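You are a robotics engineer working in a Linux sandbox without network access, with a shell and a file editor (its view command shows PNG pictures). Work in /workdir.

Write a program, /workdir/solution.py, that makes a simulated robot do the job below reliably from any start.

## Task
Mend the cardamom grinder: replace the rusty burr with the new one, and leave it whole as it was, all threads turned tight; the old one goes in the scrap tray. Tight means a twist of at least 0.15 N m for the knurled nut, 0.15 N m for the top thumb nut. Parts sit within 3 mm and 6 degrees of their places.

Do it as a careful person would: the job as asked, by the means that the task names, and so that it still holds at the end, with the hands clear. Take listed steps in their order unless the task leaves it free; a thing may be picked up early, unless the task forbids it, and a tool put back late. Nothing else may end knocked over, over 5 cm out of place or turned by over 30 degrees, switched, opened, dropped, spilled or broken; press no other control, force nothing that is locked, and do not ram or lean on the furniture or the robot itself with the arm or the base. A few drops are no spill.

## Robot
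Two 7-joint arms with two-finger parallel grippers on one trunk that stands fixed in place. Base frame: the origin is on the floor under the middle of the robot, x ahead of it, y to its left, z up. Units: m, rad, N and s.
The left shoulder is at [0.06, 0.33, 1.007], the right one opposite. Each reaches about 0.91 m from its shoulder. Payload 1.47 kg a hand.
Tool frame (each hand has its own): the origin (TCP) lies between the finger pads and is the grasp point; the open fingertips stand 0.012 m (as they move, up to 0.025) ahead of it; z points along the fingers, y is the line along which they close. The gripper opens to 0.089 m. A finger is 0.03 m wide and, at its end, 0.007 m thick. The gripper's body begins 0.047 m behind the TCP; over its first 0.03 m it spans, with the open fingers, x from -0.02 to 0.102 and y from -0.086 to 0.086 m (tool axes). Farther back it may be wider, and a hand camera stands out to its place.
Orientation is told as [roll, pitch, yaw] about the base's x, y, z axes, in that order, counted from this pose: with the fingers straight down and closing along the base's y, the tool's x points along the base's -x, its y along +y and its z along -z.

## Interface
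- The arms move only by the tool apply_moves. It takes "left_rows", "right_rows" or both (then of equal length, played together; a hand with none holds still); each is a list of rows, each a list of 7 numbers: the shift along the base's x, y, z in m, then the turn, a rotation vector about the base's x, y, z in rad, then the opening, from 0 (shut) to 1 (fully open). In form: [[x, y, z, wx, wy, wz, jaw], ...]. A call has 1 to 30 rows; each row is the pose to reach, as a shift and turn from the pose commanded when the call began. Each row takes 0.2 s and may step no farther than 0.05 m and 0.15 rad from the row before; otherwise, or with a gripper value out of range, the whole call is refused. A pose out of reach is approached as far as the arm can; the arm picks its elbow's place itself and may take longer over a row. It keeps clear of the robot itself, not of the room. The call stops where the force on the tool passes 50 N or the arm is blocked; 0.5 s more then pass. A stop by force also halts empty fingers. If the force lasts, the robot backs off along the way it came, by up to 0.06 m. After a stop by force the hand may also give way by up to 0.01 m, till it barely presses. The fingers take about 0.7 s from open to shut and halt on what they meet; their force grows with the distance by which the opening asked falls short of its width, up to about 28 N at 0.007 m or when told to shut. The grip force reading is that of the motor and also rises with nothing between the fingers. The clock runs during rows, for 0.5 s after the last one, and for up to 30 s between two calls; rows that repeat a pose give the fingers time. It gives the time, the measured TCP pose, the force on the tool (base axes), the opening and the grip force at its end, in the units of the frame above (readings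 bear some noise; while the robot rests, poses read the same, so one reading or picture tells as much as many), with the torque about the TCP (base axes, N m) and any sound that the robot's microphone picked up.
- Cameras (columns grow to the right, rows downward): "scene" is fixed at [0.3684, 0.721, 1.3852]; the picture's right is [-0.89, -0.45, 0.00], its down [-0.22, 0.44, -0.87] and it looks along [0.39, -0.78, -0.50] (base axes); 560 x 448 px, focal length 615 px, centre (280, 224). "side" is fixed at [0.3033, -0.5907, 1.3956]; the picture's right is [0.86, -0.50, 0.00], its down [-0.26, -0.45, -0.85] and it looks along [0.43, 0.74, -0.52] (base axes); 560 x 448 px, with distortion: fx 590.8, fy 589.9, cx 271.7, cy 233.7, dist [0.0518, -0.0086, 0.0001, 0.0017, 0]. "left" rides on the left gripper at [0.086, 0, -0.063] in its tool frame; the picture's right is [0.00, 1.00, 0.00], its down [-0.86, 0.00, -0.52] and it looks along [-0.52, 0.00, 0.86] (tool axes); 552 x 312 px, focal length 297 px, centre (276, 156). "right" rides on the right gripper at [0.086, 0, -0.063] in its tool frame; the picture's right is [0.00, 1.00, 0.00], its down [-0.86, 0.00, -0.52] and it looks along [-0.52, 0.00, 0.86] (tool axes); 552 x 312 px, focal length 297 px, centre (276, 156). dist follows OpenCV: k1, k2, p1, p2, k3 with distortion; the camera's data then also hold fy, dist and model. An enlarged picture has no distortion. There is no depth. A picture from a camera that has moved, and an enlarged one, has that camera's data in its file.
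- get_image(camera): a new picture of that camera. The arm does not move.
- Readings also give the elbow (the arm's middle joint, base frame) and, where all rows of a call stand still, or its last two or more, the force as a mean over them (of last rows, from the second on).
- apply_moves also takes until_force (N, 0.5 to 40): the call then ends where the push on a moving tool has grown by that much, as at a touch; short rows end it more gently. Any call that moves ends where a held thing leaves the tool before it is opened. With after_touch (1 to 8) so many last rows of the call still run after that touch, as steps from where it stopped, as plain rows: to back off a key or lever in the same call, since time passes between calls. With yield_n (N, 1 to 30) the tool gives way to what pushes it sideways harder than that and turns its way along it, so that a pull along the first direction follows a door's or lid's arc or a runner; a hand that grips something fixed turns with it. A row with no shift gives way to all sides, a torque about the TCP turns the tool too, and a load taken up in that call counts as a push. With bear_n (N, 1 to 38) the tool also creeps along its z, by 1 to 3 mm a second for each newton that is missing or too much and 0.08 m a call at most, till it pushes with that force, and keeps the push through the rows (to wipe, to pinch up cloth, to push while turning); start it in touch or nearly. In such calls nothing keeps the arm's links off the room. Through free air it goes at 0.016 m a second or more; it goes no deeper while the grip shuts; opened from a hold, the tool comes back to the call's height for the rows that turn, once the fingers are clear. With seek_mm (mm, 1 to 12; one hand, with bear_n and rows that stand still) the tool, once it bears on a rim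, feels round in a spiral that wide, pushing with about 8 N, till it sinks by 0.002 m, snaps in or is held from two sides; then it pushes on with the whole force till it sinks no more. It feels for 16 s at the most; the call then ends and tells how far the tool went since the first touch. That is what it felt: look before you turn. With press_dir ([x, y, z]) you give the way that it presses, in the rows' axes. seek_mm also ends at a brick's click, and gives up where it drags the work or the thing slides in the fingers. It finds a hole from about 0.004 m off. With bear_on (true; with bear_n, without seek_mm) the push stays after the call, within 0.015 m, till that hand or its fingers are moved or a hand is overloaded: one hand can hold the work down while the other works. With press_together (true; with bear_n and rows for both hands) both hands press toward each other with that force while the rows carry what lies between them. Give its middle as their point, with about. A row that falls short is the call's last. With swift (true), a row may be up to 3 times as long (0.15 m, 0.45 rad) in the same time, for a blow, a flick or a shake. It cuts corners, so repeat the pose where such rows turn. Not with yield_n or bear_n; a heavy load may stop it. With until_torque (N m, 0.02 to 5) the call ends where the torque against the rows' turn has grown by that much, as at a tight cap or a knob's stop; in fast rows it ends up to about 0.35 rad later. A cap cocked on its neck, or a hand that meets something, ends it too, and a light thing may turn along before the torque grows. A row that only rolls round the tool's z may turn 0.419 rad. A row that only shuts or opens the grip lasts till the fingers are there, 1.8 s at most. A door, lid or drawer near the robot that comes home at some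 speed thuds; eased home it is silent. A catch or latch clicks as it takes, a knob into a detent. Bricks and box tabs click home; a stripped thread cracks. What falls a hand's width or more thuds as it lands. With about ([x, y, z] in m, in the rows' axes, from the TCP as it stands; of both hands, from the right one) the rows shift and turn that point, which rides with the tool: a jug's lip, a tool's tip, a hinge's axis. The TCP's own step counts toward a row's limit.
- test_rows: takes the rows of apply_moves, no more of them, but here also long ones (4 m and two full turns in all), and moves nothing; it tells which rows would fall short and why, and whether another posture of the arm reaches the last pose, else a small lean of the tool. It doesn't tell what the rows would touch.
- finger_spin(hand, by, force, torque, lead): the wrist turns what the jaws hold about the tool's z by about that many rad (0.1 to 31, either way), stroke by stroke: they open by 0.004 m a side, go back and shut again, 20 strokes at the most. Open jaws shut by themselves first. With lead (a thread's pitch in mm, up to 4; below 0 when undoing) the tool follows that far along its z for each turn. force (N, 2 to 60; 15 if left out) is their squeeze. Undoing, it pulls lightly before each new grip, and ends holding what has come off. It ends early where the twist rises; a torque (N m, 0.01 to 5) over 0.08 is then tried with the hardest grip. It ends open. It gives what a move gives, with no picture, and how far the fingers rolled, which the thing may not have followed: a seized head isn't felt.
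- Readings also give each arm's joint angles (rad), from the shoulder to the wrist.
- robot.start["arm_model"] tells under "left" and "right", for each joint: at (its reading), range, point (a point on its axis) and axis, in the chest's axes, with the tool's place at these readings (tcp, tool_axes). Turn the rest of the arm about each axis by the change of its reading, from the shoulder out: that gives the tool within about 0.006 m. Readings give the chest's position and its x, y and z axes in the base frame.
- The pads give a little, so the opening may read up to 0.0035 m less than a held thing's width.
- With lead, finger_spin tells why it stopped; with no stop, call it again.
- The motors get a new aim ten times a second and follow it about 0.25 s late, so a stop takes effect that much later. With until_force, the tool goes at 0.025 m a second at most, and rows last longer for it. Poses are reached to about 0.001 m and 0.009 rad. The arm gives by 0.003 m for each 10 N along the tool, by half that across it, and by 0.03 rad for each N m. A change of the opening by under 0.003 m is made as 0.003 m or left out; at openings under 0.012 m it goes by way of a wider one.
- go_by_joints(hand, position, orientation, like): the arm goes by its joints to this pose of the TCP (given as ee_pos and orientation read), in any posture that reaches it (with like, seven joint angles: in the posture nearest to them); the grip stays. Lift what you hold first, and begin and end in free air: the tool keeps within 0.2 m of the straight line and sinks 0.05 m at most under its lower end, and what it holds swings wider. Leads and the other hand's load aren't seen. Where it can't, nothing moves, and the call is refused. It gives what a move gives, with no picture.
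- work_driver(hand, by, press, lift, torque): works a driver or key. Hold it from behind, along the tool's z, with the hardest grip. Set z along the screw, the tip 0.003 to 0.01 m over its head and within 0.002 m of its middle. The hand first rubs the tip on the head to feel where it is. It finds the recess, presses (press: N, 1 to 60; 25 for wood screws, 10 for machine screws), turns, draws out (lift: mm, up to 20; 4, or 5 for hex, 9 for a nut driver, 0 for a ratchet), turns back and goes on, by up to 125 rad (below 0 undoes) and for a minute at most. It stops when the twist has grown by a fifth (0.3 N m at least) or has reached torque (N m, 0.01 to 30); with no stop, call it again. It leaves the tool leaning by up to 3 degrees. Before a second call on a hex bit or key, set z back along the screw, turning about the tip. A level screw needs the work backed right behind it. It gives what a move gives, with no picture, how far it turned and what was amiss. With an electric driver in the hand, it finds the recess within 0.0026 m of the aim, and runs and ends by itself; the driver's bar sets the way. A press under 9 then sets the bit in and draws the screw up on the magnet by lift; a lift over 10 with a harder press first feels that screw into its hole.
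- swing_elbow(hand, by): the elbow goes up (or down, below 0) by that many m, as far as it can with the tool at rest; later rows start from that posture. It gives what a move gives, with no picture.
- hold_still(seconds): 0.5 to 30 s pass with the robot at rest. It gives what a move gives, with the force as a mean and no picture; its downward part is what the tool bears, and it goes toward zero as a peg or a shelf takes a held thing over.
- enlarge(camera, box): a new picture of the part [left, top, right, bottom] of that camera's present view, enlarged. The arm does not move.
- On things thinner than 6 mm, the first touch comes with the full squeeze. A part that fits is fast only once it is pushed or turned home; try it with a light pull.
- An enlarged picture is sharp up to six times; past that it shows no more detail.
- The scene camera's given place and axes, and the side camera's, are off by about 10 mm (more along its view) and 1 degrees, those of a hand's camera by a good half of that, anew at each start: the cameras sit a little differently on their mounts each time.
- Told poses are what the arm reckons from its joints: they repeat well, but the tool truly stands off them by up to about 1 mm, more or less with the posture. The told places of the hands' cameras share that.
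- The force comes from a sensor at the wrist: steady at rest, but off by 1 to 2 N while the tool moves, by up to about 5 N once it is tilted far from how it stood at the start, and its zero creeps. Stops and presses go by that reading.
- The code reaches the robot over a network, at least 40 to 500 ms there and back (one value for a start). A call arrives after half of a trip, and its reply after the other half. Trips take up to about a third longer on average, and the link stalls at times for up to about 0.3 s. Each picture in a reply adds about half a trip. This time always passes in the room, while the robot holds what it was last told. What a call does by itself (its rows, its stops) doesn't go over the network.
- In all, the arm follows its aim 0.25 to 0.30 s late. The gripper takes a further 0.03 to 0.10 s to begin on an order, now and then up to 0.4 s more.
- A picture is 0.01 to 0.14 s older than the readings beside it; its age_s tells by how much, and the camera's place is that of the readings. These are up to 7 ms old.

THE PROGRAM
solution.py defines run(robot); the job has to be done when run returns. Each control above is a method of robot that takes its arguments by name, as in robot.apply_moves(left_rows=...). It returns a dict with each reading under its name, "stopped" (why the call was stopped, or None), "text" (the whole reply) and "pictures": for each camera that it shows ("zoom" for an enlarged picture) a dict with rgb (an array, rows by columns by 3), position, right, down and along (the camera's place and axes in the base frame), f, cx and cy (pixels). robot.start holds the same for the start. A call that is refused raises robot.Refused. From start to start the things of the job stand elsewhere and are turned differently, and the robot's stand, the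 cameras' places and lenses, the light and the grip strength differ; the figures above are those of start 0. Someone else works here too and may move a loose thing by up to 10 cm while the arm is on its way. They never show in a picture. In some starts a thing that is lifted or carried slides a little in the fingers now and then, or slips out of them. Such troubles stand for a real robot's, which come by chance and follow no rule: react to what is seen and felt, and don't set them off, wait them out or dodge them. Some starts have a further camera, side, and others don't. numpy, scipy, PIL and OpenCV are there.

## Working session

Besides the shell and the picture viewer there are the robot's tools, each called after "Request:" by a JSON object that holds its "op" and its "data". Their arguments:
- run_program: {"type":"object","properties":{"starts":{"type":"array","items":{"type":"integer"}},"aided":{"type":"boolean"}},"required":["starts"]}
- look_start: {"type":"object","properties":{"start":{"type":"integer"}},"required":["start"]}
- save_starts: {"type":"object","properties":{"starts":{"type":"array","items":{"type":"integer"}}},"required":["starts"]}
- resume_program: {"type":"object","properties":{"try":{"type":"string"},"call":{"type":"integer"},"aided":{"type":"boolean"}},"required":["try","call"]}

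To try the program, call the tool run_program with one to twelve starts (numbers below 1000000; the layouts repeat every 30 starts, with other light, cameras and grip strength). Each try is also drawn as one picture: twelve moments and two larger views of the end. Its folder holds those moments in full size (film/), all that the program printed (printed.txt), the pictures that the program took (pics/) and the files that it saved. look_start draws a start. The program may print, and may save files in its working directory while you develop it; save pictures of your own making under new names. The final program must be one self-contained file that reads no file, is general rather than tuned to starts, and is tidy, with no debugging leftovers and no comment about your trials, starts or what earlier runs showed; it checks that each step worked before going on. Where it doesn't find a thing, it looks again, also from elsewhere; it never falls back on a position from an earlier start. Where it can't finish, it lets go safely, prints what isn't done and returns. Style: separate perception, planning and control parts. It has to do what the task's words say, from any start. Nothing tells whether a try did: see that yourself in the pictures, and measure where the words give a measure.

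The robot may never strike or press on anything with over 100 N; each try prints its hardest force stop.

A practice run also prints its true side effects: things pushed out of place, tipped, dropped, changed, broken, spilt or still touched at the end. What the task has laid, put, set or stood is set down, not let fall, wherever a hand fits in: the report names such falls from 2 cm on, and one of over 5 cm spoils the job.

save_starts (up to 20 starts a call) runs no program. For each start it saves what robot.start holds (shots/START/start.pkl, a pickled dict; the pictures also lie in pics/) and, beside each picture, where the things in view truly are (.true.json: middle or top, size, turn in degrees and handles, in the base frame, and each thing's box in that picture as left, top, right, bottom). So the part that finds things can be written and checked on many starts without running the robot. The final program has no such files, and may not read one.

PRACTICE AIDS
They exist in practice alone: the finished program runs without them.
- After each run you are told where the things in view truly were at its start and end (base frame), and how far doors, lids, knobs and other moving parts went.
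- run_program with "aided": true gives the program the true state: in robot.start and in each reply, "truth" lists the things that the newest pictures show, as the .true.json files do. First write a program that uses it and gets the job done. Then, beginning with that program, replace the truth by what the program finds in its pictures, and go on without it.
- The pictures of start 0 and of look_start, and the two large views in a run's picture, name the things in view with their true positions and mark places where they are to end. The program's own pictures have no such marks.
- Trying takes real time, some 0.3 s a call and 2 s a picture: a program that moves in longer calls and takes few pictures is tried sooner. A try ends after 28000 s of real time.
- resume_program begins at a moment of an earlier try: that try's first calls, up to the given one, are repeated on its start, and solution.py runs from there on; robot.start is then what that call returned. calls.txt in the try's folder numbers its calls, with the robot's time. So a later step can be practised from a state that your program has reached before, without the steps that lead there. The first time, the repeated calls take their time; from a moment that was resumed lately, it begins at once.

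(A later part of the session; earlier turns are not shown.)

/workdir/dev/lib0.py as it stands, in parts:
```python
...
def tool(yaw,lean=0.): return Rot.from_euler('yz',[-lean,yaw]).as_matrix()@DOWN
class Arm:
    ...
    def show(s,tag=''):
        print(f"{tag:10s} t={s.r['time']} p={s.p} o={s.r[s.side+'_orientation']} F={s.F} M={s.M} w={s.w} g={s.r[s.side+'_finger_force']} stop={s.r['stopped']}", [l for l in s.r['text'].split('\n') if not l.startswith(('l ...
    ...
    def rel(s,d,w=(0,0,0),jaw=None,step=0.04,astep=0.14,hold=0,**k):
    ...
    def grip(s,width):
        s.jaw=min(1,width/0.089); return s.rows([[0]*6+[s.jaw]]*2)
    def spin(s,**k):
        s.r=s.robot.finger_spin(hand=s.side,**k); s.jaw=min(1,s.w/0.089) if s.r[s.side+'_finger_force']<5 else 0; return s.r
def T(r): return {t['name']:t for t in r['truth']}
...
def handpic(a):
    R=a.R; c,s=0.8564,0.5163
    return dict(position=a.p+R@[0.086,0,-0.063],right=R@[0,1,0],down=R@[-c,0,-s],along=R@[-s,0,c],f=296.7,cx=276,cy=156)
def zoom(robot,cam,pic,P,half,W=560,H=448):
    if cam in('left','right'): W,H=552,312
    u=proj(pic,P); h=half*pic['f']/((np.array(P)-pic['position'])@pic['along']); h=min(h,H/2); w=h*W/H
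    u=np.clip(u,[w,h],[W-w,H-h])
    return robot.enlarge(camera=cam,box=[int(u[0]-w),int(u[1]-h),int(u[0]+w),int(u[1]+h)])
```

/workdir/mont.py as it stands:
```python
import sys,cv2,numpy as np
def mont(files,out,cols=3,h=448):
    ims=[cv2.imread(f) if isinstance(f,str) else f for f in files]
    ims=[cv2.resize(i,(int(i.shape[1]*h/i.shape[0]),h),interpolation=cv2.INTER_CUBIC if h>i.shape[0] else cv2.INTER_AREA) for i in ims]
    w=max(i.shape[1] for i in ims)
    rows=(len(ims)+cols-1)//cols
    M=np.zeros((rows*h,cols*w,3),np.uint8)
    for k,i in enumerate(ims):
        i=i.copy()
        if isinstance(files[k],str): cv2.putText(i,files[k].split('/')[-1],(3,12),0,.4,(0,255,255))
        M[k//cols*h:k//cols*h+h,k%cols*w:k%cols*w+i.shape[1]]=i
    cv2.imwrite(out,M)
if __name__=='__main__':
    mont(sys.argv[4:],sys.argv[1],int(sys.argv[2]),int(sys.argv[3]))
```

Request:
{"op": "run_program", "data": {"starts": [23], "aided": true}}

```text
start 23: the program ran to its end; ended at 76 s after 8 calls; force stops 0; side effects: none; picture: runs/005_start23/film.png
truly, at the start (base frame, m): cardamom grinder body middle [0.62, 0.125, 0.82], turned -76.0 degrees; new burr middle [0.605, -0.011, 0.752], turned -50.0 degrees; grinding ring middle [0.62, 0.125, 0.816], turned -76.0 degrees; grinder hopper middle [0.62, 0.125, 0.842], turned -76.0 degrees; grinder crank middle [0.612, 0.096, 0.896], turned -106.0 degrees; knurled nut middle [0.62, 0.125, 0.876], turned -76.0 degrees; top thumb nut middle [0.62, 0.125, 0.903], turned -76.0 degrees; rusty burr middle [0.62, 0.125, 0.82], turned -76.0 degrees; scrap top [0.711, -0.03, 0.741], turned -109.0 degrees; small tea glass middle [0.56, 0.455, 0.764], turned -90.0 degrees
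truly, at the end (base frame, m): cardamom grinder body middle [0.62, 0.125, 0.82], turned -76.0 degrees; new burr middle [0.605, -0.011, 0.752], turned -50.0 degrees; grinding ring middle [0.62, 0.125, 0.816], turned -76.0 degrees; grinder hopper middle [0.62, 0.125, 0.842], turned -76.0 degrees; grinder crank middle [0.612, 0.095, 0.894], turned -105.0 degrees; knurled nut middle [0.62, 0.125, 0.876], turned -76.0 degrees; top thumb nut middle [0.62, 0.125, 0.906], turned -170.0 degrees; rusty burr middle [0.62, 0.125, 0.82], turned -76.0 degrees; scrap top [0.711, -0.03, 0.741], turned -109.0 degrees; blue work board middle [0.659, 0.101, 0.731], turned -88.0 degrees; scrap tray middle [0.711, -0.03, 0.748], turned -109.0 degrees; carrier stem middle [0.745, 0.45, 0.82], turned -90.0 degrees; small tea glass middle [0.65, 0.455, 0.764], turned -90.0 degrees; small tea glass middle [0.56, 0.455, 0.764], turned -90.0 degrees; stem block middle [0.745, 0.45, 0.745], turned -90.0 degrees; grinder leaflet middle [0.998, 0.059, 0.858], turned -83.0 degrees
           t=2.7 p=[0.6208 0.125  1.0003] o=[0.005, -0.002, 1.292] F=[ 0.1 -0.3  0.6] M=[0.04 0.01 0.01] w=0.0445 g=0.0 stop=None ["left joints allow a turn about the tool's z of: [1.571, -5.061]"]
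           t=4.0 p=[0.6194 0.1252 0.9192] o=[-0.005, 0.0, 1.288] F=[ 0.  -0.2  0.3] M=[0.04 0.   0.  ] w=0.0445 g=0.0 stop=None ["left joints allow a turn about the tool's z of: [1.571, -5.061]"]
grip       t=5.5 p=[0.6206 0.1246 0.9203] o=[-0.008, 0.0, 1.288] F=[ 3.9 -1.3  0.3] M=[ 0.01 -0.04  0.01] w=0.0237 g=27.9 stop=None ["left joints allow a turn about the tool's z of: [1.571, -5.061]"]
spin       t=76.0 p=[0.6206 0.1242 0.924 ] o=[0.005, -0.007, -0.281] F=[ 0.  -0.2  0. ] M=[0.04 0.   0.  ] w=0.0356 g=0.1 stop=None ['fingers rolled: -17.279', 'strokes: 6']
       {'name': 'top thumb nut', 'centre': [0.62, 0.125, 0.906], 'size': [0.024, 0.024, 0.021], 'yaw': -170.0, 'tilt': 0, 'foot_top_z': [0.895, 0.916]}
       {'name': 'cardamom grinder body', 'centre': [0.62, 0.125, 0.82], 'size': [0.136, 0.136, 0.166], 'yaw': -76.0, 'tilt': 0, 'foot_top_z': [0.737, 0.903]}
       {'name': 'grinder crank', 'centre': [0.612, 0.095, 0.894], 'size': [0.083, 0.022, 0.03], 'yaw': -105.0, 'tilt': 6, 'foot_top_z': [0.875, 0.913]}
```

```bash
cd /workdir; python3 mont.py m.png 2 400 $(ls runs/005_start23/pics/*.png | grep -v 000_ | tail -6)
```

```text
(no output)
```

View /workdir/m.png

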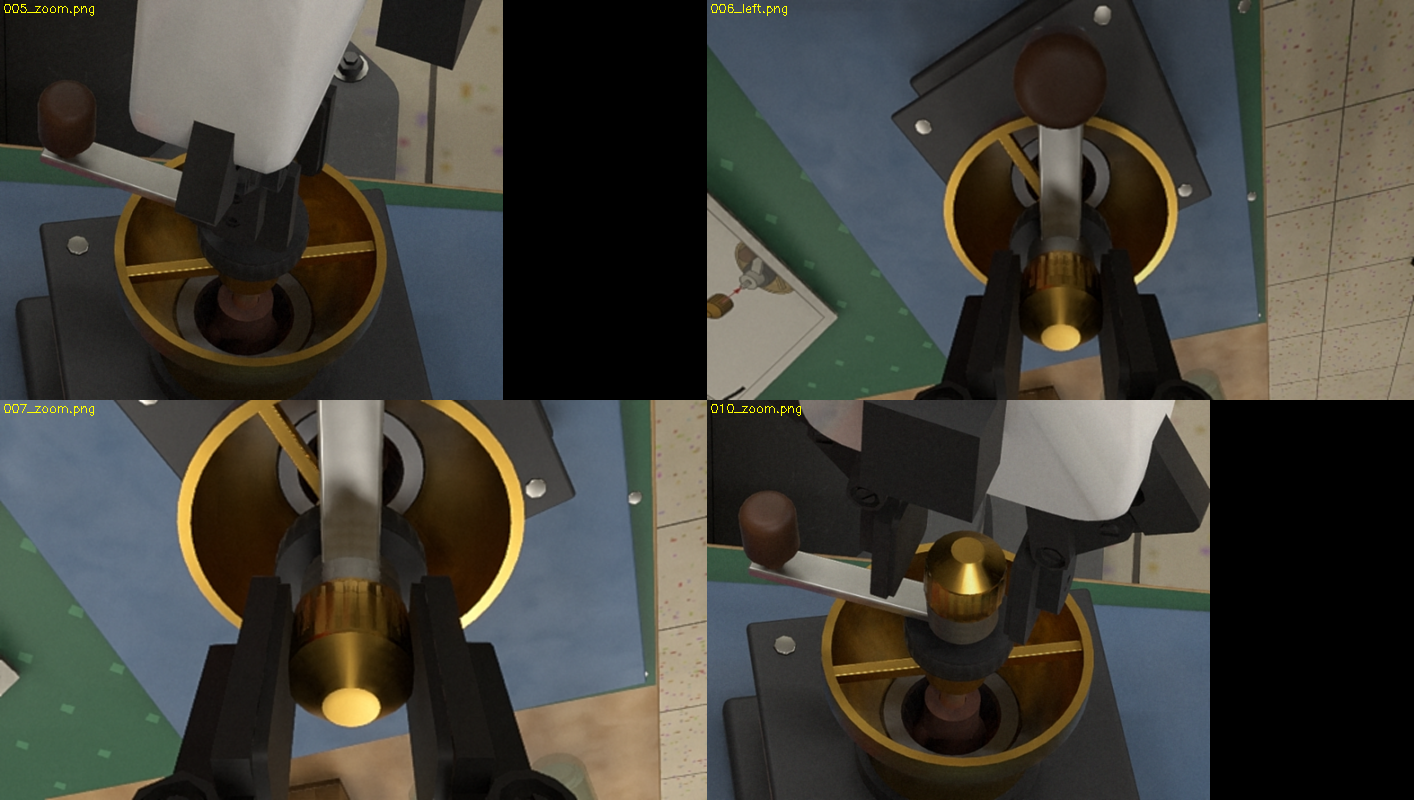

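```bash
cd /workdir; cat >> dev/lib0.py <<'E'
def look(a,P,half=0.03,full=False):
    if full: a.robot.get_image(camera=a.side)
    zoom(a.robot,a.side,handpic(a),P,half)
def tr(a,*names):
    t=T(a.r)
    for n in names:
        x=t.get(n); print('      ',n,x and (x['centre'],x['yaw'],x['tilt'],x['foot_top_z']))
E
cat > dev/e3.py <<'E'
def run(robot):
    a=Arm(robot,'left'); c=np.array([0.62,0.125,0.903])
    t0=time.time()
    side=robot.get_image(camera='side')['pictures']['side']; print(time.time()-t0)
    for i in range(8):
        a.spin(by=-9.4,force=30,lead=-1.0); a.show('spin'); tr(a,'top thumb nut'); print(time.time()-t0)
        if a.w<0.027: break
    zoom(robot,'side',side,c,0.06)
E
cat dev/lib0.py dev/e3.py > solution.py
```

```text
(no output)
```

Request:
{"op": "resume_program", "data": {"try": "005_start23", "call": 7, "aided": true}}

```text
start 23: the program ran to its end; ended at 236 s after 5 calls; force stops 0; side effects: cm nut is still touched; picture: runs/006_start23/film.png
truly, at the start (base frame, m): cardamom grinder body middle [0.62, 0.125, 0.82], turned -76.0 degrees; new burr middle [0.605, -0.011, 0.752], turned -50.0 degrees; grinding ring middle [0.62, 0.125, 0.816], turned -76.0 degrees; grinder hopper middle [0.62, 0.125, 0.842], turned -76.0 degrees; grinder crank middle [0.612, 0.096, 0.896], turned -106.0 degrees; knurled nut middle [0.62, 0.125, 0.876], turned -76.0 degrees; top thumb nut middle [0.62, 0.125, 0.903], turned -76.0 degrees; rusty burr middle [0.62, 0.125, 0.82], turned -76.0 degrees; scrap top [0.711, -0.03, 0.741], turned -109.0 degrees; small tea glass middle [0.56, 0.455, 0.764], turned -90.0 degrees
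truly, at the end (base frame, m): cardamom grinder body middle [0.62, 0.125, 0.82], turned -76.0 degrees; new burr middle [0.605, -0.011, 0.752], turned -50.0 degrees; grinding ring middle [0.62, 0.125, 0.816], turned -76.0 degrees; grinder hopper middle [0.62, 0.125, 0.842], turned -76.0 degrees; grinder crank middle [0.612, 0.095, 0.894], turned -106.0 degrees; knurled nut middle [0.62, 0.125, 0.876], turned -76.0 degrees; top thumb nut middle [0.62, 0.125, 0.914], turned 168.0 degrees; rusty burr middle [0.62, 0.125, 0.82], turned -76.0 degrees; scrap top [0.711, -0.03, 0.741], turned -109.0 degrees; blue work board middle [0.659, 0.101, 0.731], turned -88.0 degrees; scrap tray middle [0.711, -0.03, 0.748], turned -109.0 degrees; carrier stem middle [0.745, 0.45, 0.82], turned -90.0 degrees; small tea glass middle [0.65, 0.455, 0.764], turned -90.0 degrees; small tea glass middle [0.56, 0.455, 0.764], turned -90.0 degrees; stem block middle [0.745, 0.45, 0.745], turned -90.0 degrees; grinder leaflet middle [0.998, 0.059, 0.858], turned -83.0 degrees
0.624861478805542
spin       t=123.3 p=[0.6208 0.1244 0.9256] o=[0.0, 0.0, -0.312] F=[ 0.1 -0.1  0. ] M=[0.01 0.02 0.  ] w=0.0356 g=0.0 stop=None ['fingers rolled: -9.407', 'strokes: 4']
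       top thumb nut ([0.62, 0.125, 0.907], 7.0, 0, [0.897, 0.918])
101.62460374832153
spin       t=181.9 p=[0.6208 0.1243 0.9265] o=[-0.002, -0.01, 2.803] F=[ 0.1  0.1 -0.1] M=[-0.02  0.02  0.01] w=0.0356 g=0.1 stop=None ['fingers rolled: -9.407', 'strokes: 5']
       top thumb nut ([0.62, 0.125, 0.909], -174.0, 0, [0.898, 0.919])
224.781334400177
spin       t=235.8 p=[0.6202 0.1241 0.9316] o=[-0.012, -0.004, -2.442] F=[ 0.4  0.2 -0.4] M=[-0.02  0.08  0.  ] w=0.0239 g=28.4 stop=it has come off its thread and is still held ['fingers rolled: -7.365', 'strokes: 7', 'stopped: it has come off its thread and is still held']
       top thumb nut ([0.62, 0.125, 0.914], 168.0, 1, [0.903, 0.924])
331.19124698638916
```

```bash
cd /workdir
cat > dev/lib1.py <<'E'
SH=np.array([0.06,0.33,1.007])
def tip(w): return np.sqrt(.055**2-(.035465-(.089-w)/2)**2)-.042039+.012
def azim(p): return np.arctan2(p[1]-SH[1],p[0]-SH[0])
def outward(p,lean): return tool(azim(p)+np.pi,-lean)
class Arm2(Arm):
    def __init__(s,robot,side):
        super().__init__(robot,side); s.cp=s.p; s.cR=s.R
    def rows(s,rows,**k):
        super().rows(rows,**k)
        if s.r['stopped'] or 'bear_n' in k or 'yield_n' in k: s.cp=s.p; s.cR=s.R
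        else: s.cp=s.cp+rows[-1][:3]; s.cR=Rot.from_rotvec(rows[-1][3:6]).as_matrix()@s.cR
        s.jaw=rows[-1][6]
        return s.r
    def go(s,p,R=None,**k):
        p=np.array(p,float); R=s.cR if R is None else R
        if np.linalg.norm(Rot.from_matrix(R@s.cR.T).as_rotvec())>0.3:
            D=s.cR.T@R; tw=np.arctan2(D[1,0]-D[0,1],D[0,0]+D[1,1])
            q=s.q[6]-tw; q=(q+np.pi)%(2*np.pi)-np.pi; tw=s.q[6]-q
            if abs(tw)>0.3: s.rel([0,0,0],s.cR[:,2]*tw,astep=0.4)
        return s.rel(p-s.cp,Rot.from_matrix(R@s.cR.T).as_rotvec(),**k)
def unscrew(a,dia,name,n=12):
    for i in range(n):
        back=-2.85-a.q[6]; m=int(np.ceil(abs(back)/0.41)); o=(dia+0.008)/0.089
        dz=-0.001 if i else 0
        a.rows([[0,0,0,0,0,0,o]]+[[0,0,dz*j/m,0,0,back*j/m,o] for j in range(1,m+1)]+[[0,0,dz,0,0,back,0]]); a.show('back')
        a.rows([[0,0,0.001+0.001*5.7/6.283*j/14,0,0,5.7*j/14,0] for j in range(1,15)]); a.show('turn'); print('      ',a.q, np.round(a.cp,4)); tr(a,name,'cardamom grinder body')
        if a.F[2]>-1.0 and i>1:
            a.rel([0,0,0.0015]); a.show('pull')
            if a.F[2]>-1.5: return
            a.rel([0,0,-0.0015])
E
cat > dev/e4.py <<'E'
def run(robot):
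    a=Arm2(robot,'left'); t=T(robot.start); c=np.array(t['top thumb nut']['centre']); t0=time.time()
    side=robot.start['pictures']['side']; X=lambda z,c=c:np.array([c[0],c[1],z])
    a.go(X(1.02)-[0.12,0,0],tool(np.pi),jaw=0.5); a.show(); print(a.q)
    a.go(X(0.95)-[0.03,0,0]); a.show(); print(a.q)
    print(robot.test_rows(left_rows=[[0.03,0,0,0,0,0,.5],[0.03,0,-0.01,0,0,0,.5],[0.03,0,-0.02,0,0,0,.5],[0.03,0,-0.03,0,0,0,.5]])['text'])
    r=robot.get_image(camera='left'); print([x for x in r['truth'] if x['name'] in('blue work board','grinder leaflet','scrap tray')])
    a.go(X(0.945)); a.show(); print(a.q)
    a.go(X(0.921)); a.show(); print(a.q)
    unscrew(a,0.024,'top thumb nut')
    a.go(X(0.94)); a.show('lift'); tr(a,'top thumb nut'); print(time.time()-t0)
E
cat dev/lib0.py dev/lib1.py dev/e4.py > solution.py
```

```text
(no output)
```

Request:
{"op": "run_program", "data": {"starts": [23,0], "aided": true}}

```text
start 23: the program ran to its end; ended at 70 s after 25 calls; force stops 0; side effects: cm nut is still touched; picture: runs/007_start23/film.png
truly, at the start (base frame, m): cardamom grinder body middle [0.62, 0.125, 0.82], turned -76.0 degrees; new burr middle [0.605, -0.011, 0.752], turned -50.0 degrees; grinding ring middle [0.62, 0.125, 0.816], turned -76.0 degrees; grinder hopper middle [0.62, 0.125, 0.842], turned -76.0 degrees; grinder crank middle [0.612, 0.096, 0.896], turned -106.0 degrees; knurled nut middle [0.62, 0.125, 0.876], turned -76.0 degrees; top thumb nut middle [0.62, 0.125, 0.903], turned -76.0 degrees; rusty burr middle [0.62, 0.125, 0.82], turned -76.0 degrees; scrap top [0.711, -0.03, 0.741], turned -109.0 degrees; small tea glass middle [0.56, 0.455, 0.764], turned -90.0 degrees
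truly, at the end (base frame, m): cardamom grinder body middle [0.62, 0.126, 0.82], turned -76.0 degrees; new burr middle [0.605, -0.011, 0.752], turned -50.0 degrees; grinding ring middle [0.62, 0.126, 0.816], turned -76.0 degrees; grinder hopper middle [0.62, 0.126, 0.842], turned -76.0 degrees; grinder crank middle [0.612, 0.096, 0.894], turned -105.0 degrees; knurled nut middle [0.62, 0.126, 0.876], turned -76.0 degrees; top thumb nut middle [0.621, 0.126, 0.923], turned 50.0 degrees; rusty burr middle [0.62, 0.126, 0.82], turned -76.0 degrees; scrap top [0.711, -0.03, 0.741], turned -109.0 degrees; blue work board middle [0.659, 0.101, 0.731], turned -88.0 degrees; scrap tray middle [0.711, -0.03, 0.748], turned -109.0 degrees; carrier stem middle [0.745, 0.45, 0.82], turned -90.0 degrees; small tea glass middle [0.65, 0.455, 0.764], turned -90.0 degrees; small tea glass middle [0.56, 0.455, 0.764], turned -90.0 degrees; stem block middle [0.745, 0.45, 0.745], turned -90.0 degrees; grinder leaflet middle [0.998, 0.059, 0.858], turned -83.0 degrees
2.2] M=[-0.01  0.   -0.02] w=0.0237 g=27.6 stop=None ["left joints allow a turn about the tool's z of: [0.698, -5.934]"]
turn       t=49.2 p=[0.6198 0.1249 0.9262] o=[0.002, 0.0, -0.572] F=[ 0.  -1.6  0.4] M=[0.01 0.03 0.  ] w=0.0237 g=28.3 stop=None ["left joints allow a turn about the tool's z of: [6.283, -0.175]"]
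       [ 0.541  0.469 -0.239  1.545  0.117  1.141  2.848] [0.62   0.125  0.9265]
       top thumb nut ([0.62, 0.126, 0.908], 116.0, 0, [0.897, 0.918])
       cardamom grinder body ([0.62, 0.126, 0.82], -76.0, 0, [0.737, 0.903])
pull       t=50.1 p=[0.6198 0.1249 0.9262] o=[0.002, 0.0, -0.571] F=[ 1.2 -1.3 -3.7] M=[ 0.02 -0.03  0.  ] w=0.0237 g=28.6 stop=None ["left joints allow a turn about the tool's z of: [6.283, -0.175]"]
back       t=55.8 p=[0.6198 0.1247 0.9254] o=[0.001, 0.0, 0.012] F=[-0.1 -3.1  0. ] M=[0.05 0.   0.02] w=0.0237 g=28.0 stop=None ["left joints allow a turn about the tool's z of: [0.698, -5.934]"]
turn       t=59.2 p=[0.6199 0.1251 0.9262] o=[0.002, -0.002, -0.567] F=[-0.3 -1.1 -1.7] M=[ 0.02 -0.04  0.  ] w=0.0237 g=27.5 stop=None ["left joints allow a turn about the tool's z of: [6.283, -0.175]"]
       [ 0.511  0.463 -0.202  1.55   0.098  1.136  2.866] [0.62   0.125  0.9274]
       top thumb nut ([0.62, 0.126, 0.909], 83.0, 0, [0.898, 0.919])
       cardamom grinder body ([0.62, 0.126, 0.82], -76.0, 0, [0.737, 0.903])
back       t=64.2 p=[0.6201 0.1248 0.9261] o=[0.003, -0.002, -0.005] F=[-1.  -1.6  0. ] M=[ 0.02 -0.01 -0.01] w=0.0237 g=27.4 stop=None ["left joints allow a turn about the tool's z of: [0.698, -5.934]"]
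turn       t=67.7 p=[0.6203 0.1256 0.9277] o=[-0.002, -0.002, -0.581] F=[-0.2 -0.6 -0.5] M=[0.01 0.02 0.  ] w=0.0237 g=27.5 stop=None ["left joints allow a turn about the tool's z of: [6.283, -0.175]"]
       [ 0.529  0.466 -0.227  1.543  0.113  1.143  2.84 ] [0.62   0.125  0.9284]
       top thumb nut ([0.62, 0.126, 0.91], 50.0, 0, [0.9, 0.921])
       cardamom grinder body ([0.62, 0.126, 0.82], -76.0, 0, [0.737, 0.903])
pull       t=68.6 p=[0.6203 0.1258 0.9299] o=[-0.002, -0.002, -0.585] F=[-0.1 -0.1 -0.6] M=[ 0.02 -0.02 -0.01] w=0.0237 g=27.6 stop=None ["left joints allow a turn about the tool's z of: [6.283, -0.175]"]
lift       t=69.6 p=[0.6205 0.1255 0.9403] o=[0.004, 0.002, -0.585] F=[ 0.  -0.1 -0.7] M=[0.02 0.01 0.  ] w=0.0237 g=28.1 stop=None ["left joints allow a turn about the tool's z of: [6.283, -0.175]"]
       top thumb nut ([0.621, 0.126, 0.923], 50.0, 0, [0.912, 0.934])
147.78100538253784

start 0: the program ran to its end; ended at 70 s after 27 calls; force stops 0; side effects: cm nut is still touched; picture: runs/007_start0/film.png
truly, at the start (base frame, m): cardamom grinder body middle [0.728, 0.136, 0.82], turned -128.0 degrees; new burr middle [0.618, -0.098, 0.752], turned 57.0 degrees; grinding ring middle [0.728, 0.136, 0.816], turned -128.0 degrees; grinder hopper middle [0.728, 0.136, 0.842], turned -128.0 degrees; grinder crank middle [0.7, 0.125, 0.896], turned -158.0 degrees; knurled nut middle [0.728, 0.136, 0.876], turned -128.0 degrees; top thumb nut middle [0.728, 0.136, 0.903], turned -128.0 degrees; rusty burr middle [0.728, 0.136, 0.82], turned -128.0 degrees; scrap top [0.726, -0.079, 0.741], turned -114.0 degrees
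truly, at the end (base frame, m): cardamom grinder body middle [0.728, 0.136, 0.82], turned -128.0 degrees; new burr middle [0.618, -0.098, 0.752], turned 57.0 degrees; grinding ring middle [0.728, 0.136, 0.816], turned -128.0 degrees; grinder hopper middle [0.728, 0.136, 0.842], turned -128.0 degrees; grinder crank middle [0.699, 0.123, 0.894], turned -156.0 degrees; knurled nut middle [0.728, 0.136, 0.876], turned -127.0 degrees; top thumb nut middle [0.728, 0.136, 0.921], turned -2.0 degrees; rusty burr middle [0.728, 0.136, 0.82], turned -128.0 degrees; scrap top [0.726, -0.079, 0.741], turned -114.0 degrees; blue work board middle [0.705, 0.061, 0.731], turned -92.0 degrees; scrap tray middle [0.726, -0.079, 0.748], turned -114.0 degrees; grinder leaflet middle [0.991, 0.088, 0.858], turned -90.0 degrees; carrier stem middle [0.795, 0.4, 0.82], turned -90.0 degrees; small tea glass middle [0.7, 0.405, 0.764], turned -90.0 degrees; stem block middle [0.795, 0.4, 0.745], turned -90.0 degrees; small tea glass middle [0.61, 0.405, 0.764], turned -90.0 degrees
=[ 0.02  0.01 -0.05] w=0.0239 g=27.7 stop=None ["left joints allow a turn about the tool's z of: [0.349, -5.934]"]
turn       t=50.6 p=[0.7282 0.136  0.9256] o=[-0.002, 0.0, -0.511] F=[-0.5  0.3 -2.5] M=[0.02 0.02 0.  ] w=0.0239 g=27.9 stop=None ["left joints allow a turn about the tool's z of: [6.109, -0.175]"]
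       [ 0.365  0.977 -0.222  0.7    0.187  1.478  2.852] [0.728  0.136  0.9265]
       top thumb nut ([0.728, 0.136, 0.908], 66.0, 0, [0.897, 0.918])
       cardamom grinder body ([0.728, 0.136, 0.82], -128.0, 0, [0.737, 0.903])
back       t=55.2 p=[0.7288 0.136  0.9259] o=[-0.004, -0.004, 0.068] F=[1.8 0.4 1.6] M=[ 0.04 -0.07 -0.04] w=0.0237 g=28.3 stop=None ["left joints allow a turn about the tool's z of: [0.349, -5.934]"]
turn       t=58.7 p=[0.7289 0.1357 0.927 ] o=[0.0, 0.0, -0.513] F=[0.  0.7 0.7] M=[-0.02  0.01  0.  ] w=0.0237 g=27.7 stop=None ["left joints allow a turn about the tool's z of: [6.109, -0.175]"]
       [ 0.361  0.984 -0.215  0.682  0.18   1.487  2.855] [0.728  0.136  0.9274]
       top thumb nut ([0.728, 0.136, 0.909], 33.0, 0, [0.898, 0.919])
       cardamom grinder body ([0.728, 0.136, 0.82], -128.0, 0, [0.737, 0.903])
pull       t=59.5 p=[0.7289 0.1357 0.927 ] o=[-0.002, 0.0, -0.515] F=[ 0.1  0.5 -3.3] M=[-0.03 -0.03  0.01] w=0.0237 g=27.7 stop=None ["left joints allow a turn about the tool's z of: [6.109, -0.175]"]
back       t=65.2 p=[0.7278 0.1361 0.9268] o=[0.005, 0.0, 0.063] F=[-1.   0.8  1.3] M=[ 0.04  0.01 -0.04] w=0.0237 g=27.9 stop=None ["left joints allow a turn about the tool's z of: [0.349, -5.934]"]
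turn       t=68.6 p=[0.7281 0.1361 0.9278] o=[-0.002, 0.002, -0.518] F=[ 0.   0.1 -0.5] M=[ 0.01  0.   -0.02] w=0.0237 g=28.0 stop=None ["left joints allow a turn about the tool's z of: [6.109, -0.175]"]
       [ 0.36   0.984 -0.215  0.679  0.182  1.492  2.85 ] [0.728  0.136  0.9284]
       top thumb nut ([0.728, 0.136, 0.909], -1.0, 1, [0.899, 0.92])
       cardamom grinder body ([0.728, 0.136, 0.82], -128.0, 0, [0.737, 0.903])
pull       t=69.5 p=[0.7281 0.1358 0.9302] o=[-0.004, 0.002, -0.52] F=[ 0.3  0.2 -0.4] M=[-0.03  0.05 -0.02] w=0.0237 g=27.7 stop=None ["left joints allow a turn about the tool's z of: [6.109, -0.175]"]
lift       t=70.4 p=[0.7278 0.1357 0.9395] o=[-0.004, 0.002, -0.52] F=[ 0.1  0.4 -0.1] M=[-0.05  0.01 -0.02] w=0.0237 g=27.7 stop=None ["left joints allow a turn about the tool's z of: [6.109, -0.175]"]
       top thumb nut ([0.728, 0.136, 0.921], -2.0, 1, [0.911, 0.932])
148.2697627544403
```

```bash
cd /workdir; for d in runs/007* runs/008*; do echo $d; sed 's/\["left joints.*//' $d/printed.txt | grep -v 'grinder body' | cut -c1-260; done
```

```text
runs/007_start0
           t=4.7 p=[0.6086 0.1363 1.0204] o=[0.0, 0.0, -3.14] F=[0.  0.  0.9] M=[ 0.   -0.02 -0.01] w=0.0444 g=0.1 stop=None 
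[ 0.157  0.377  0.234  1.405 -0.087  1.368  0.394]
           t=6.7 p=[0.6984 0.1355 0.9513] o=[0.002, 0.002, -3.14] F=[0.2 0.  0.3] M=[ 0.01  0.04 -0.01] w=0.0444 g=0.0 stop=None 
[ 0.19   0.77   0.195  0.988 -0.138  1.395  0.358]
every row is in reach
[{'name': 'blue work board', 'centre': [0.705, 0.061, 0.731], 'size': [0.54, 0.3, 0.012], 'yaw': -92.0, 'tilt': 0, 'foot_top_z': [0.725, 0.737]}, {'name': 'scrap tray', 'centre': [0.726, -0.079, 0.748], 'size': [0.09, 0.11, 0.022], 'yaw': -114.0, 'tilt': 0, 'f
           t=8.0 p=[0.7278 0.1356 0.9453] o=[0.0, 0.0, -3.14] F=[0.2 0.  0. ] M=[-0.01  0.02  0.  ] w=0.0444 g=0.0 stop=None 
[ 0.229  1.014  0.176  0.571 -0.148  1.564  0.325]
           t=9.6 p=[0.7282 0.1361 0.9213] o=[0.002, 0.002, -3.14] F=[0.  0.1 0.5] M=[-0.01 -0.02  0.01] w=0.0444 g=0.0 stop=None 
[ 0.211  0.965  0.18   0.73  -0.147  1.454  0.333]
back       t=13.1 p=[0.7287 0.1362 0.9216] o=[-0.002, -0.002, -0.042] F=[0.4 2.  1.6] M=[ 0.07  0.04 -0.05] w=0.0237 g=28.2 stop=None 
turn       t=16.6 p=[0.7287 0.1357 0.9224] o=[-0.005, -0.002, -0.621] F=[0.  1.  0.4] M=[-0.03  0.   -0.03] w=0.0237 g=27.7 stop=None 
       [ 0.375  0.979 -0.25   0.709  0.213  1.471  2.733] [0.728  0.136  0.9229]
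       top thumb nut ([0.728, 0.136, 0.904], -160.0, 0, [0.894, 0.915])
back       t=21.2 p=[0.7283 0.1363 0.9215] o=[-0.002, -0.002, 0.078] F=[-0.7  1.   0.5] M=[ 0.    0.04 -0.03] w=0.0237 g=27.5 stop=None 
turn       t=24.7 p=[0.7283 0.1361 0.9224] o=[0.0, -0.002, -0.506] F=[-0.2  0.9 -1.4] M=[-0.06  0.01  0.01] w=0.0237 g=27.8 stop=None 
       [ 0.363  0.969 -0.206  0.723  0.171  1.461  2.861] [0.728  0.136  0.9238]
       top thumb nut ([0.728, 0.136, 0.905], 167.0, 0, [0.895, 0.916])
back       t=29.3 p=[0.7284 0.1363 0.9235] o=[-0.002, -0.002, 0.061] F=[0.6 2.3 1.4] M=[-0.03 -0.03 -0.04] w=0.0237 g=28.0 stop=None 
turn       t=32.8 p=[0.7282 0.1361 0.9243] o=[0.002, -0.002, -0.515] F=[1.2 0.8 0.9] M=[-0.03  0.03 -0.02] w=0.0237 g=28.0 stop=None 
       [ 0.368  0.97  -0.22   0.717  0.18   1.466  2.85 ] [0.728  0.136  0.9247]
       top thumb nut ([0.728, 0.136, 0.906], 133.0, 0, [0.895, 0.916])
pull       t=33.6 p=[0.7282 0.1361 0.9243] o=[0.002, -0.002, -0.516] F=[ 0.5  0.6 -2.6] M=[-0.05 -0.02  0.  ] w=0.0237 g=27.9 stop=None 
back       t=39.1 p=[0.7283 0.1361 0.9239] o=[-0.002, 0.0, 0.066] F=[-0.6  0.8  0.4] M=[ 0.02  0.   -0.05] w=0.0239 g=27.4 stop=None 
turn       t=42.5 p=[0.7284 0.1359 0.9247] o=[0.0, -0.002, -0.515] F=[-1.1  0.2 -1.6] M=[-0.01 -0.04 -0.04] w=0.0237 g=27.5 stop=None 
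       [ 0.368  0.974 -0.223  0.709  0.187  1.471  2.848] [0.728  0.136  0.9256]
       top thumb nut ([0.728, 0.136, 0.907], 99.0, 0, [0.896, 0.917])
back       t=47.1 p=[0.7281 0.136  0.9246] o=[0.0, -0.003, 0.071] F=[-1.   1.6  0.7] M=[ 0.02  0.01 -0.05] w=0.0239 g=27.7 stop=None 
turn       t=50.6 p=[0.7282 0.136  0.9256] o=[-0.002, 0.0, -0.511] F=[-0.5  0.3 -2.5] M=[0.02 0.02 0.  ] w=0.0239 g=27.9 stop=None 
       [ 0.365  0.977 -0.222  0.7    0.187  1.478  2.852] [0.728  0.136  0.9265]
       top thumb nut ([0.728, 0.136, 0.908], 66.0, 0, [0.897, 0.918])
back       t=55.2 p=[0.7288 0.136  0.9259] o=[-0.004, -0.004, 0.068] F=[1.8 0.4 1.6] M=[ 0.04 -0.07 -0.04] w=0.0237 g=28.3 stop=None 
turn       t=58.7 p=[0.7289 0.1357 0.927 ] o=[0.0, 0.0, -0.513] F=[0.  0.7 0.7] M=[-0.02  0.01  0.  ] w=0.0237 g=27.7 stop=None 
       [ 0.361  0.984 -0.215  0.682  0.18   1.487  2.855] [0.728  0.136  0.9274]
       top thumb nut ([0.728, 0.136, 0.909], 33.0, 0, [0.898, 0.919])
pull       t=59.5 p=[0.7289 0.1357 0.927 ] o=[-0.002, 0.0, -0.515] F=[ 0.1  0.5 -3.3] M=[-0.03 -0.03  0.01] w=0.0237 g=27.7 stop=None 
back       t=65.2 p=[0.7278 0.1361 0.9268] o=[0.005, 0.0, 0.063] F=[-1.   0.8  1.3] M=[ 0.04  0.01 -0.04] w=0.0237 g=27.9 stop=None 
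turn       t=68.6 p=[0.7281 0.1361 0.9278] o=[-0.002, 0.002, -0.518] F=[ 0.   0.1 -0.5] M=[ 0.01  0.   -0.02] w=0.0237 g=28.0 stop=None 
       [ 0.36   0.984 -0.215  0.679  0.182  1.492  2.85 ] [0.728  0.136  0.9284]
       top thumb nut ([0.728, 0.136, 0.909], -1.0, 1, [0.899, 0.92])
pull       t=69.5 p=[0.7281 0.1358 0.9302] o=[-0.004, 0.002, -0.52] F=[ 0.3  0.2 -0.4] M=[-0.03  0.05 -0.02] w=0.0237 g=27.7 stop=None 
lift       t=70.4 p=[0.7278 0.1357 0.9395] o=[-0.004, 0.002, -0.52] F=[ 0.1  0.4 -0.1] M=[-0.05  0.01 -0.02] w=0.0237 g=27.7 stop=None 
       top thumb nut ([0.728, 0.136, 0.921], -2.0, 1, [0.911, 0.932])
148.2697627544403
runs/007_start23
           t=4.2 p=[0.5007 0.1244 1.0201] o=[0.002, -0.004, -3.14] F=[-0.2 -0.1  0.2] M=[ 0.   -0.03  0.  ] w=0.0445 g=0.0 stop=None 
[ 0.173  0.03   0.265  1.854 -0.005  1.26   0.442]
           t=6.3 p=[0.5896 0.1248 0.9512] o=[0.003, -0.002, -3.14] F=[-0.1 -0.2  0.1] M=[ 0.03 -0.01  0.01] w=0.0445 g=0.1 stop=None 
[ 0.169  0.349  0.234  1.648 -0.084  1.155  0.424]
every row is in reach
[{'name': 'blue work board', 'centre': [0.659, 0.101, 0.731], 'size': [0.54, 0.3, 0.012], 'yaw': -88.0, 'tilt': 0, 'foot_top_z': [0.725, 0.737]}, {'name': 'scrap tray', 'centre': [0.711, -0.03, 0.748], 'size': [0.09, 0.11, 0.022], 'yaw': -109.0, 'tilt': 0, 'fo
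           t=7.6 p=[0.6195 0.1242 0.947 ] o=[0.003, -0.002, -3.141] F=[ 0.2 -0.4  0.4] M=[0.05 0.03 0.  ] w=0.0445 g=0.1 stop=None 
[ 0.175  0.452  0.223  1.506 -0.099  1.194  0.414]
           t=8.6 p=[0.6199 0.1253 0.922 ] o=[0.003, -0.002, -3.14] F=[0.1 0.  0. ] M=[0.   0.02 0.01] w=0.0445 g=0.2 stop=None 
[ 0.175  0.471  0.218  1.552 -0.105  1.133  0.415]
back       t=12.9 p=[0.62   0.1242 0.9222] o=[0.0, 0.0, -0.124] F=[ 1.5 -2.1  1.6] M=[-0.03 -0.01 -0.03] w=0.0237 g=28.3 stop=None 
turn       t=16.4 p=[0.6203 0.1246 0.923 ] o=[0.003, -0.004, -0.705] F=[ 1.  -3.2 -0.1] M=[-0.02 -0.05 -0.01] w=0.0237 g=27.8 stop=None 
       [ 0.52   0.466 -0.209  1.555  0.101  1.126  2.724] [0.62   0.125  0.9229]
       top thumb nut ([0.62, 0.125, 0.904], -110.0, 0, [0.894, 0.915])
back       t=21.1 p=[0.6199 0.1243 0.922 ] o=[0.0, 0.002, 0.0] F=[-0.9 -2.8  0.2] M=[ 0.01 -0.04 -0.02] w=0.0237 g=27.7 stop=None 
turn       t=24.6 p=[0.6197 0.1248 0.9228] o=[0.002, 0.002, -0.576] F=[-0.5 -1.2 -1.3] M=[0.04 0.01 0.01] w=0.0237 g=27.6 stop=None 
       [ 0.539  0.473 -0.234  1.548  0.113  1.136  2.847] [0.62   0.125  0.9238]
       top thumb nut ([0.62, 0.125, 0.905], -143.0, 0, [0.895, 0.916])
back       t=29.3 p=[0.6197 0.1244 0.9232] o=[0.0, 0.002, 0.007] F=[-0.6 -2.5  0.3] M=[-0.02  0.01 -0.02] w=0.0237 g=27.8 stop=None 
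turn       t=32.8 p=[0.6197 0.1251 0.924 ] o=[0.002, -0.001, -0.574] F=[-0.6 -0.8 -1.4] M=[-0.02 -0.03 -0.01] w=0.0237 g=28.1 stop=None 
       [ 0.541  0.469 -0.237  1.552  0.117  1.134  2.847] [0.62   0.125  0.9247]
       top thumb nut ([0.62, 0.125, 0.906], -177.0, 0, [0.895, 0.916])
back       t=37.5 p=[0.6193 0.1244 0.9238] o=[0.0, 0.002, 0.009] F=[-0.6 -2.6  0. ] M=[0.   0.01 0.02] w=0.0239 g=28.1 stop=None 
turn       t=41.0 p=[0.6194 0.1253 0.9246] o=[0.003, 0.002, -0.574] F=[-0.4 -0.5 -1.6] M=[-0.01 -0.06 -0.01] w=0.0239 g=28.1 stop=None 
       [ 0.543  0.469 -0.239  1.548  0.115  1.138  2.848] [0.62   0.125  0.9256]
       top thumb nut ([0.62, 0.125, 0.907], 149.0, 0, [0.896, 0.917])
back       t=45.7 p=[0.6199 0.1245 0.9253] o=[0.002, 0.0, 0.01] F=[-0.3 -2.   2.2] M=[-0.01  0.   -0.02] w=0.0237 g=27.6 stop=None 
turn       t=49.2 p=[0.6198 0.1249 0.9262] o=[0.002, 0.0, -0.572] F=[ 0.  -1.6  0.4] M=[0.01 0.03 0.  ] w=0.0237 g=28.3 stop=None 
       [ 0.541  0.469 -0.239  1.545  0.117  1.141  2.848] [0.62   0.125  0.9265]
       top thumb nut ([0.62, 0.126, 0.908], 116.0, 0, [0.897, 0.918])
pull       t=50.1 p=[0.6198 0.1249 0.9262] o=[0.002, 0.0, -0.571] F=[ 1.2 -1.3 -3.7] M=[ 0.02 -0.03  0.  ] w=0.0237 g=28.6 stop=None 
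back       t=55.8 p=[0.6198 0.1247 0.9254] o=[0.001, 0.0, 0.012] F=[-0.1 -3.1  0. ] M=[0.05 0.   0.02] w=0.0237 g=28.0 stop=None 
turn       t=59.2 p=[0.6199 0.1251 0.9262] o=[0.002, -0.002, -0.567] F=[-0.3 -1.1 -1.7] M=[ 0.02 -0.04  0.  ] w=0.0237 g=27.5 stop=None 
       [ 0.511  0.463 -0.202  1.55   0.098  1.136  2.866] [0.62   0.125  0.9274]
       top thumb nut ([0.62, 0.126, 0.909], 83.0, 0, [0.898, 0.919])
back       t=64.2 p=[0.6201 0.1248 0.9261] o=[0.003, -0.002, -0.005] F=[-1.  -1.6  0. ] M=[ 0.02 -0.01 -0.01] w=0.0237 g=27.4 stop=None 
turn       t=67.7 p=[0.6203 0.1256 0.9277] o=[-0.002, -0.002, -0.581] F=[-0.2 -0.6 -0.5] M=[0.01 0.02 0.  ] w=0.0237 g=27.5 stop=None 
       [ 0.529  0.466 -0.227  1.543  0.113  1.143  2.84 ] [0.62   0.125  0.9284]
       top thumb nut ([0.62, 0.126, 0.91], 50.0, 0, [0.9, 0.921])
pull       t=68.6 p=[0.6203 0.1258 0.9299] o=[-0.002, -0.002, -0.585] F=[-0.1 -0.1 -0.6] M=[ 0.02 -0.02 -0.01] w=0.0237 g=27.6 stop=None 
lift       t=69.6 p=[0.6205 0.1255 0.9403] o=[0.004, 0.002, -0.585] F=[ 0.  -0.1 -0.7] M=[0.02 0.01 0.  ] w=0.0237 g=28.1 stop=None 
       top thumb nut ([0.621, 0.126, 0.923], 50.0, 0, [0.912, 0.934])
147.78100538253784
runs/008*sed: can't read runs/008*/printed.txt: No such file or directory
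```

```bash
cd /workdir
sed -i 's/\[l for l in s.r\[.text.\].split(.\\n.) if not l.startswith((.left_.,/[l for l in s.r["text"].split("\\n") if not l.startswith(("left",/' dev/lib0.py; grep -n startswith dev/lib0.py | cut -c150-
cat > dev/e5.py <<'E'
import sys
def run(robot):
    sys.stdout=open('log.txt','w',buffering=1)
    a=Arm2(robot,'left'); c=np.array([0.62,0.1255,0.9]); t0=time.time()
    side=robot.get_image(camera='side')['pictures']['side']; X=lambda z,c=c:np.array([c[0],c[1],z])
    def park(p,z,name,R=None):
        h=a.cp[2]
        a.go(X(h,p),R); a.go(X(z+0.004,p)); a.rel([0,0,-0.008],until_force=2,step=0.002); a.show('down'); tr(a,name)
        a.grip(min(0.089,a.w+0.014)); a.rel([0,0,0.05]); look(a,X(0.75,p),0.045); tr(a,name)
        a.go(X(0.97,p))
    def level(zs):
        a.go([c[0]-0.14,c[1],0.99],tool(0.0),jaw=1)
        a.go([c[0]-0.10,c[1],0.935],tool(0,1.03))
        for z,h in zs: look(a,X(z),h)
        a.go([c[0]-0.14,c[1],0.99],tool(0.0))
    a.go(X(0.96)); park((0.55,0.24),0.737+0.028,'top thumb nut',tool(np.pi))
    Rc=tool(np.radians(-106+180))
    a.go(X(0.97),Rc,jaw=0.45); a.go(X(0.94)); look(a,X(0.895),0.02)
    a.go(X(0.9075)); a.grip(0); a.show('crank'); tr(a,'grinder crank'); a.go(X(0.94),step=0.005,until_force=6); a.show('lift'); tr(a,'grinder crank'); look(a,X(0.895),0.025,True)
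    park((0.63,0.31),0.737+0.0265+0.005,'grinder crank')
    a.go(X(0.97),tool(np.pi),jaw=0.5); a.go(X(0.94)); look(a,X(0.89),0.02)
    a.go(X(0.8955),until_force=5); a.show('knurl')
    unscrew(a,0.034,'knurled nut')
    a.go(X(0.94),step=0.005,until_force=6); a.show('lift'); tr(a,'knurled nut'); look(a,X(0.895),0.025)
    park((0.55,0.32),0.737+0.0245,'knurled nut',tool(np.pi))
    Rh=tool(np.radians(-76+180))
    a.go(X(0.97),Rh,jaw=0.35); a.go(X(0.94)); look(a,X(0.87),0.04)
    a.go(X(0.884),until_force=5); a.show('hopper'); a.grip(0); a.show('grip'); zoom(robot,'side',side,X(0.89),0.06)
    a.go(X(0.985),step=0.005,until_force=8); a.show('lift'); tr(a,'grinder hopper','grinding ring'); look(a,X(0.94),0.04,True); zoom(robot,'side',side,X(0.89),0.09)
    park((0.74,0.27),0.737+0.071,'grinder hopper')
    level([(0.885,0.022),(0.82,0.03)])
    a.go(X(0.97),tool(np.pi),jaw=0.7); a.go(X(0.94)); look(a,X(0.82),0.04,True)
    a.go(X(0.838),until_force=4); a.show('ring'); zoom(robot,'side',side,X(0.86),0.06)
    print(time.time()-t0)
E
cat dev/lib0.py dev/lib1.py dev/e5.py > solution.py
```

```text
['stopped']}", [l for l in s.r["text"].split("\n") if not l.startswith(("left",'right_','time','chest'))])
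```

Request:
{"op": "resume_program", "data": {"try": "007_start23", "call": 25, "aided": true}}

```text
start 23: the program ran to its end; ended at 232 s after 89 calls; force stops 0; side effects: none; picture: runs/008_start23/film.png
truly, at the start (base frame, m): cardamom grinder body middle [0.62, 0.125, 0.82], turned -76.0 degrees; new burr middle [0.605, -0.011, 0.752], turned -50.0 degrees; grinding ring middle [0.62, 0.125, 0.816], turned -76.0 degrees; grinder hopper middle [0.62, 0.125, 0.842], turned -76.0 degrees; grinder crank middle [0.612, 0.096, 0.896], turned -106.0 degrees; knurled nut middle [0.62, 0.125, 0.876], turned -76.0 degrees; top thumb nut middle [0.62, 0.125, 0.903], turned -76.0 degrees; rusty burr middle [0.62, 0.125, 0.82], turned -76.0 degrees; scrap top [0.711, -0.03, 0.741], turned -109.0 degrees; small tea glass middle [0.56, 0.455, 0.764], turned -90.0 degrees
truly, at the end (base frame, m): cardamom grinder body middle [0.62, 0.126, 0.82], turned -76.0 degrees; new burr middle [0.605, -0.011, 0.752], turned -50.0 degrees; grinding ring middle [0.62, 0.127, 0.816], turned -76.0 degrees; grinder hopper middle [0.74, 0.27, 0.766], turned -76.0 degrees; grinder crank middle [0.621, 0.282, 0.752], turned -106.0 degrees; knurled nut middle [0.551, 0.321, 0.742], turned -113.0 degrees; top thumb nut middle [0.548, 0.241, 0.747], turned -97.0 degrees; rusty burr middle [0.62, 0.127, 0.82], turned -76.0 degrees; scrap top [0.711, -0.03, 0.741], turned -109.0 degrees; blue work board middle [0.659, 0.101, 0.731], turned -88.0 degrees; scrap tray middle [0.711, -0.03, 0.748], turned -109.0 degrees; small tea glass middle [0.65, 0.455, 0.764], turned -90.0 degrees; small tea glass middle [0.56, 0.455, 0.764], turned -90.0 degrees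; carrier stem middle [0.745, 0.45, 0.82], turned -90.0 degrees; stem block middle [0.745, 0.45, 0.745], turned -90.0 degrees; grinder leaflet middle [0.998, 0.059, 0.858], turned -83.0 degrees
```

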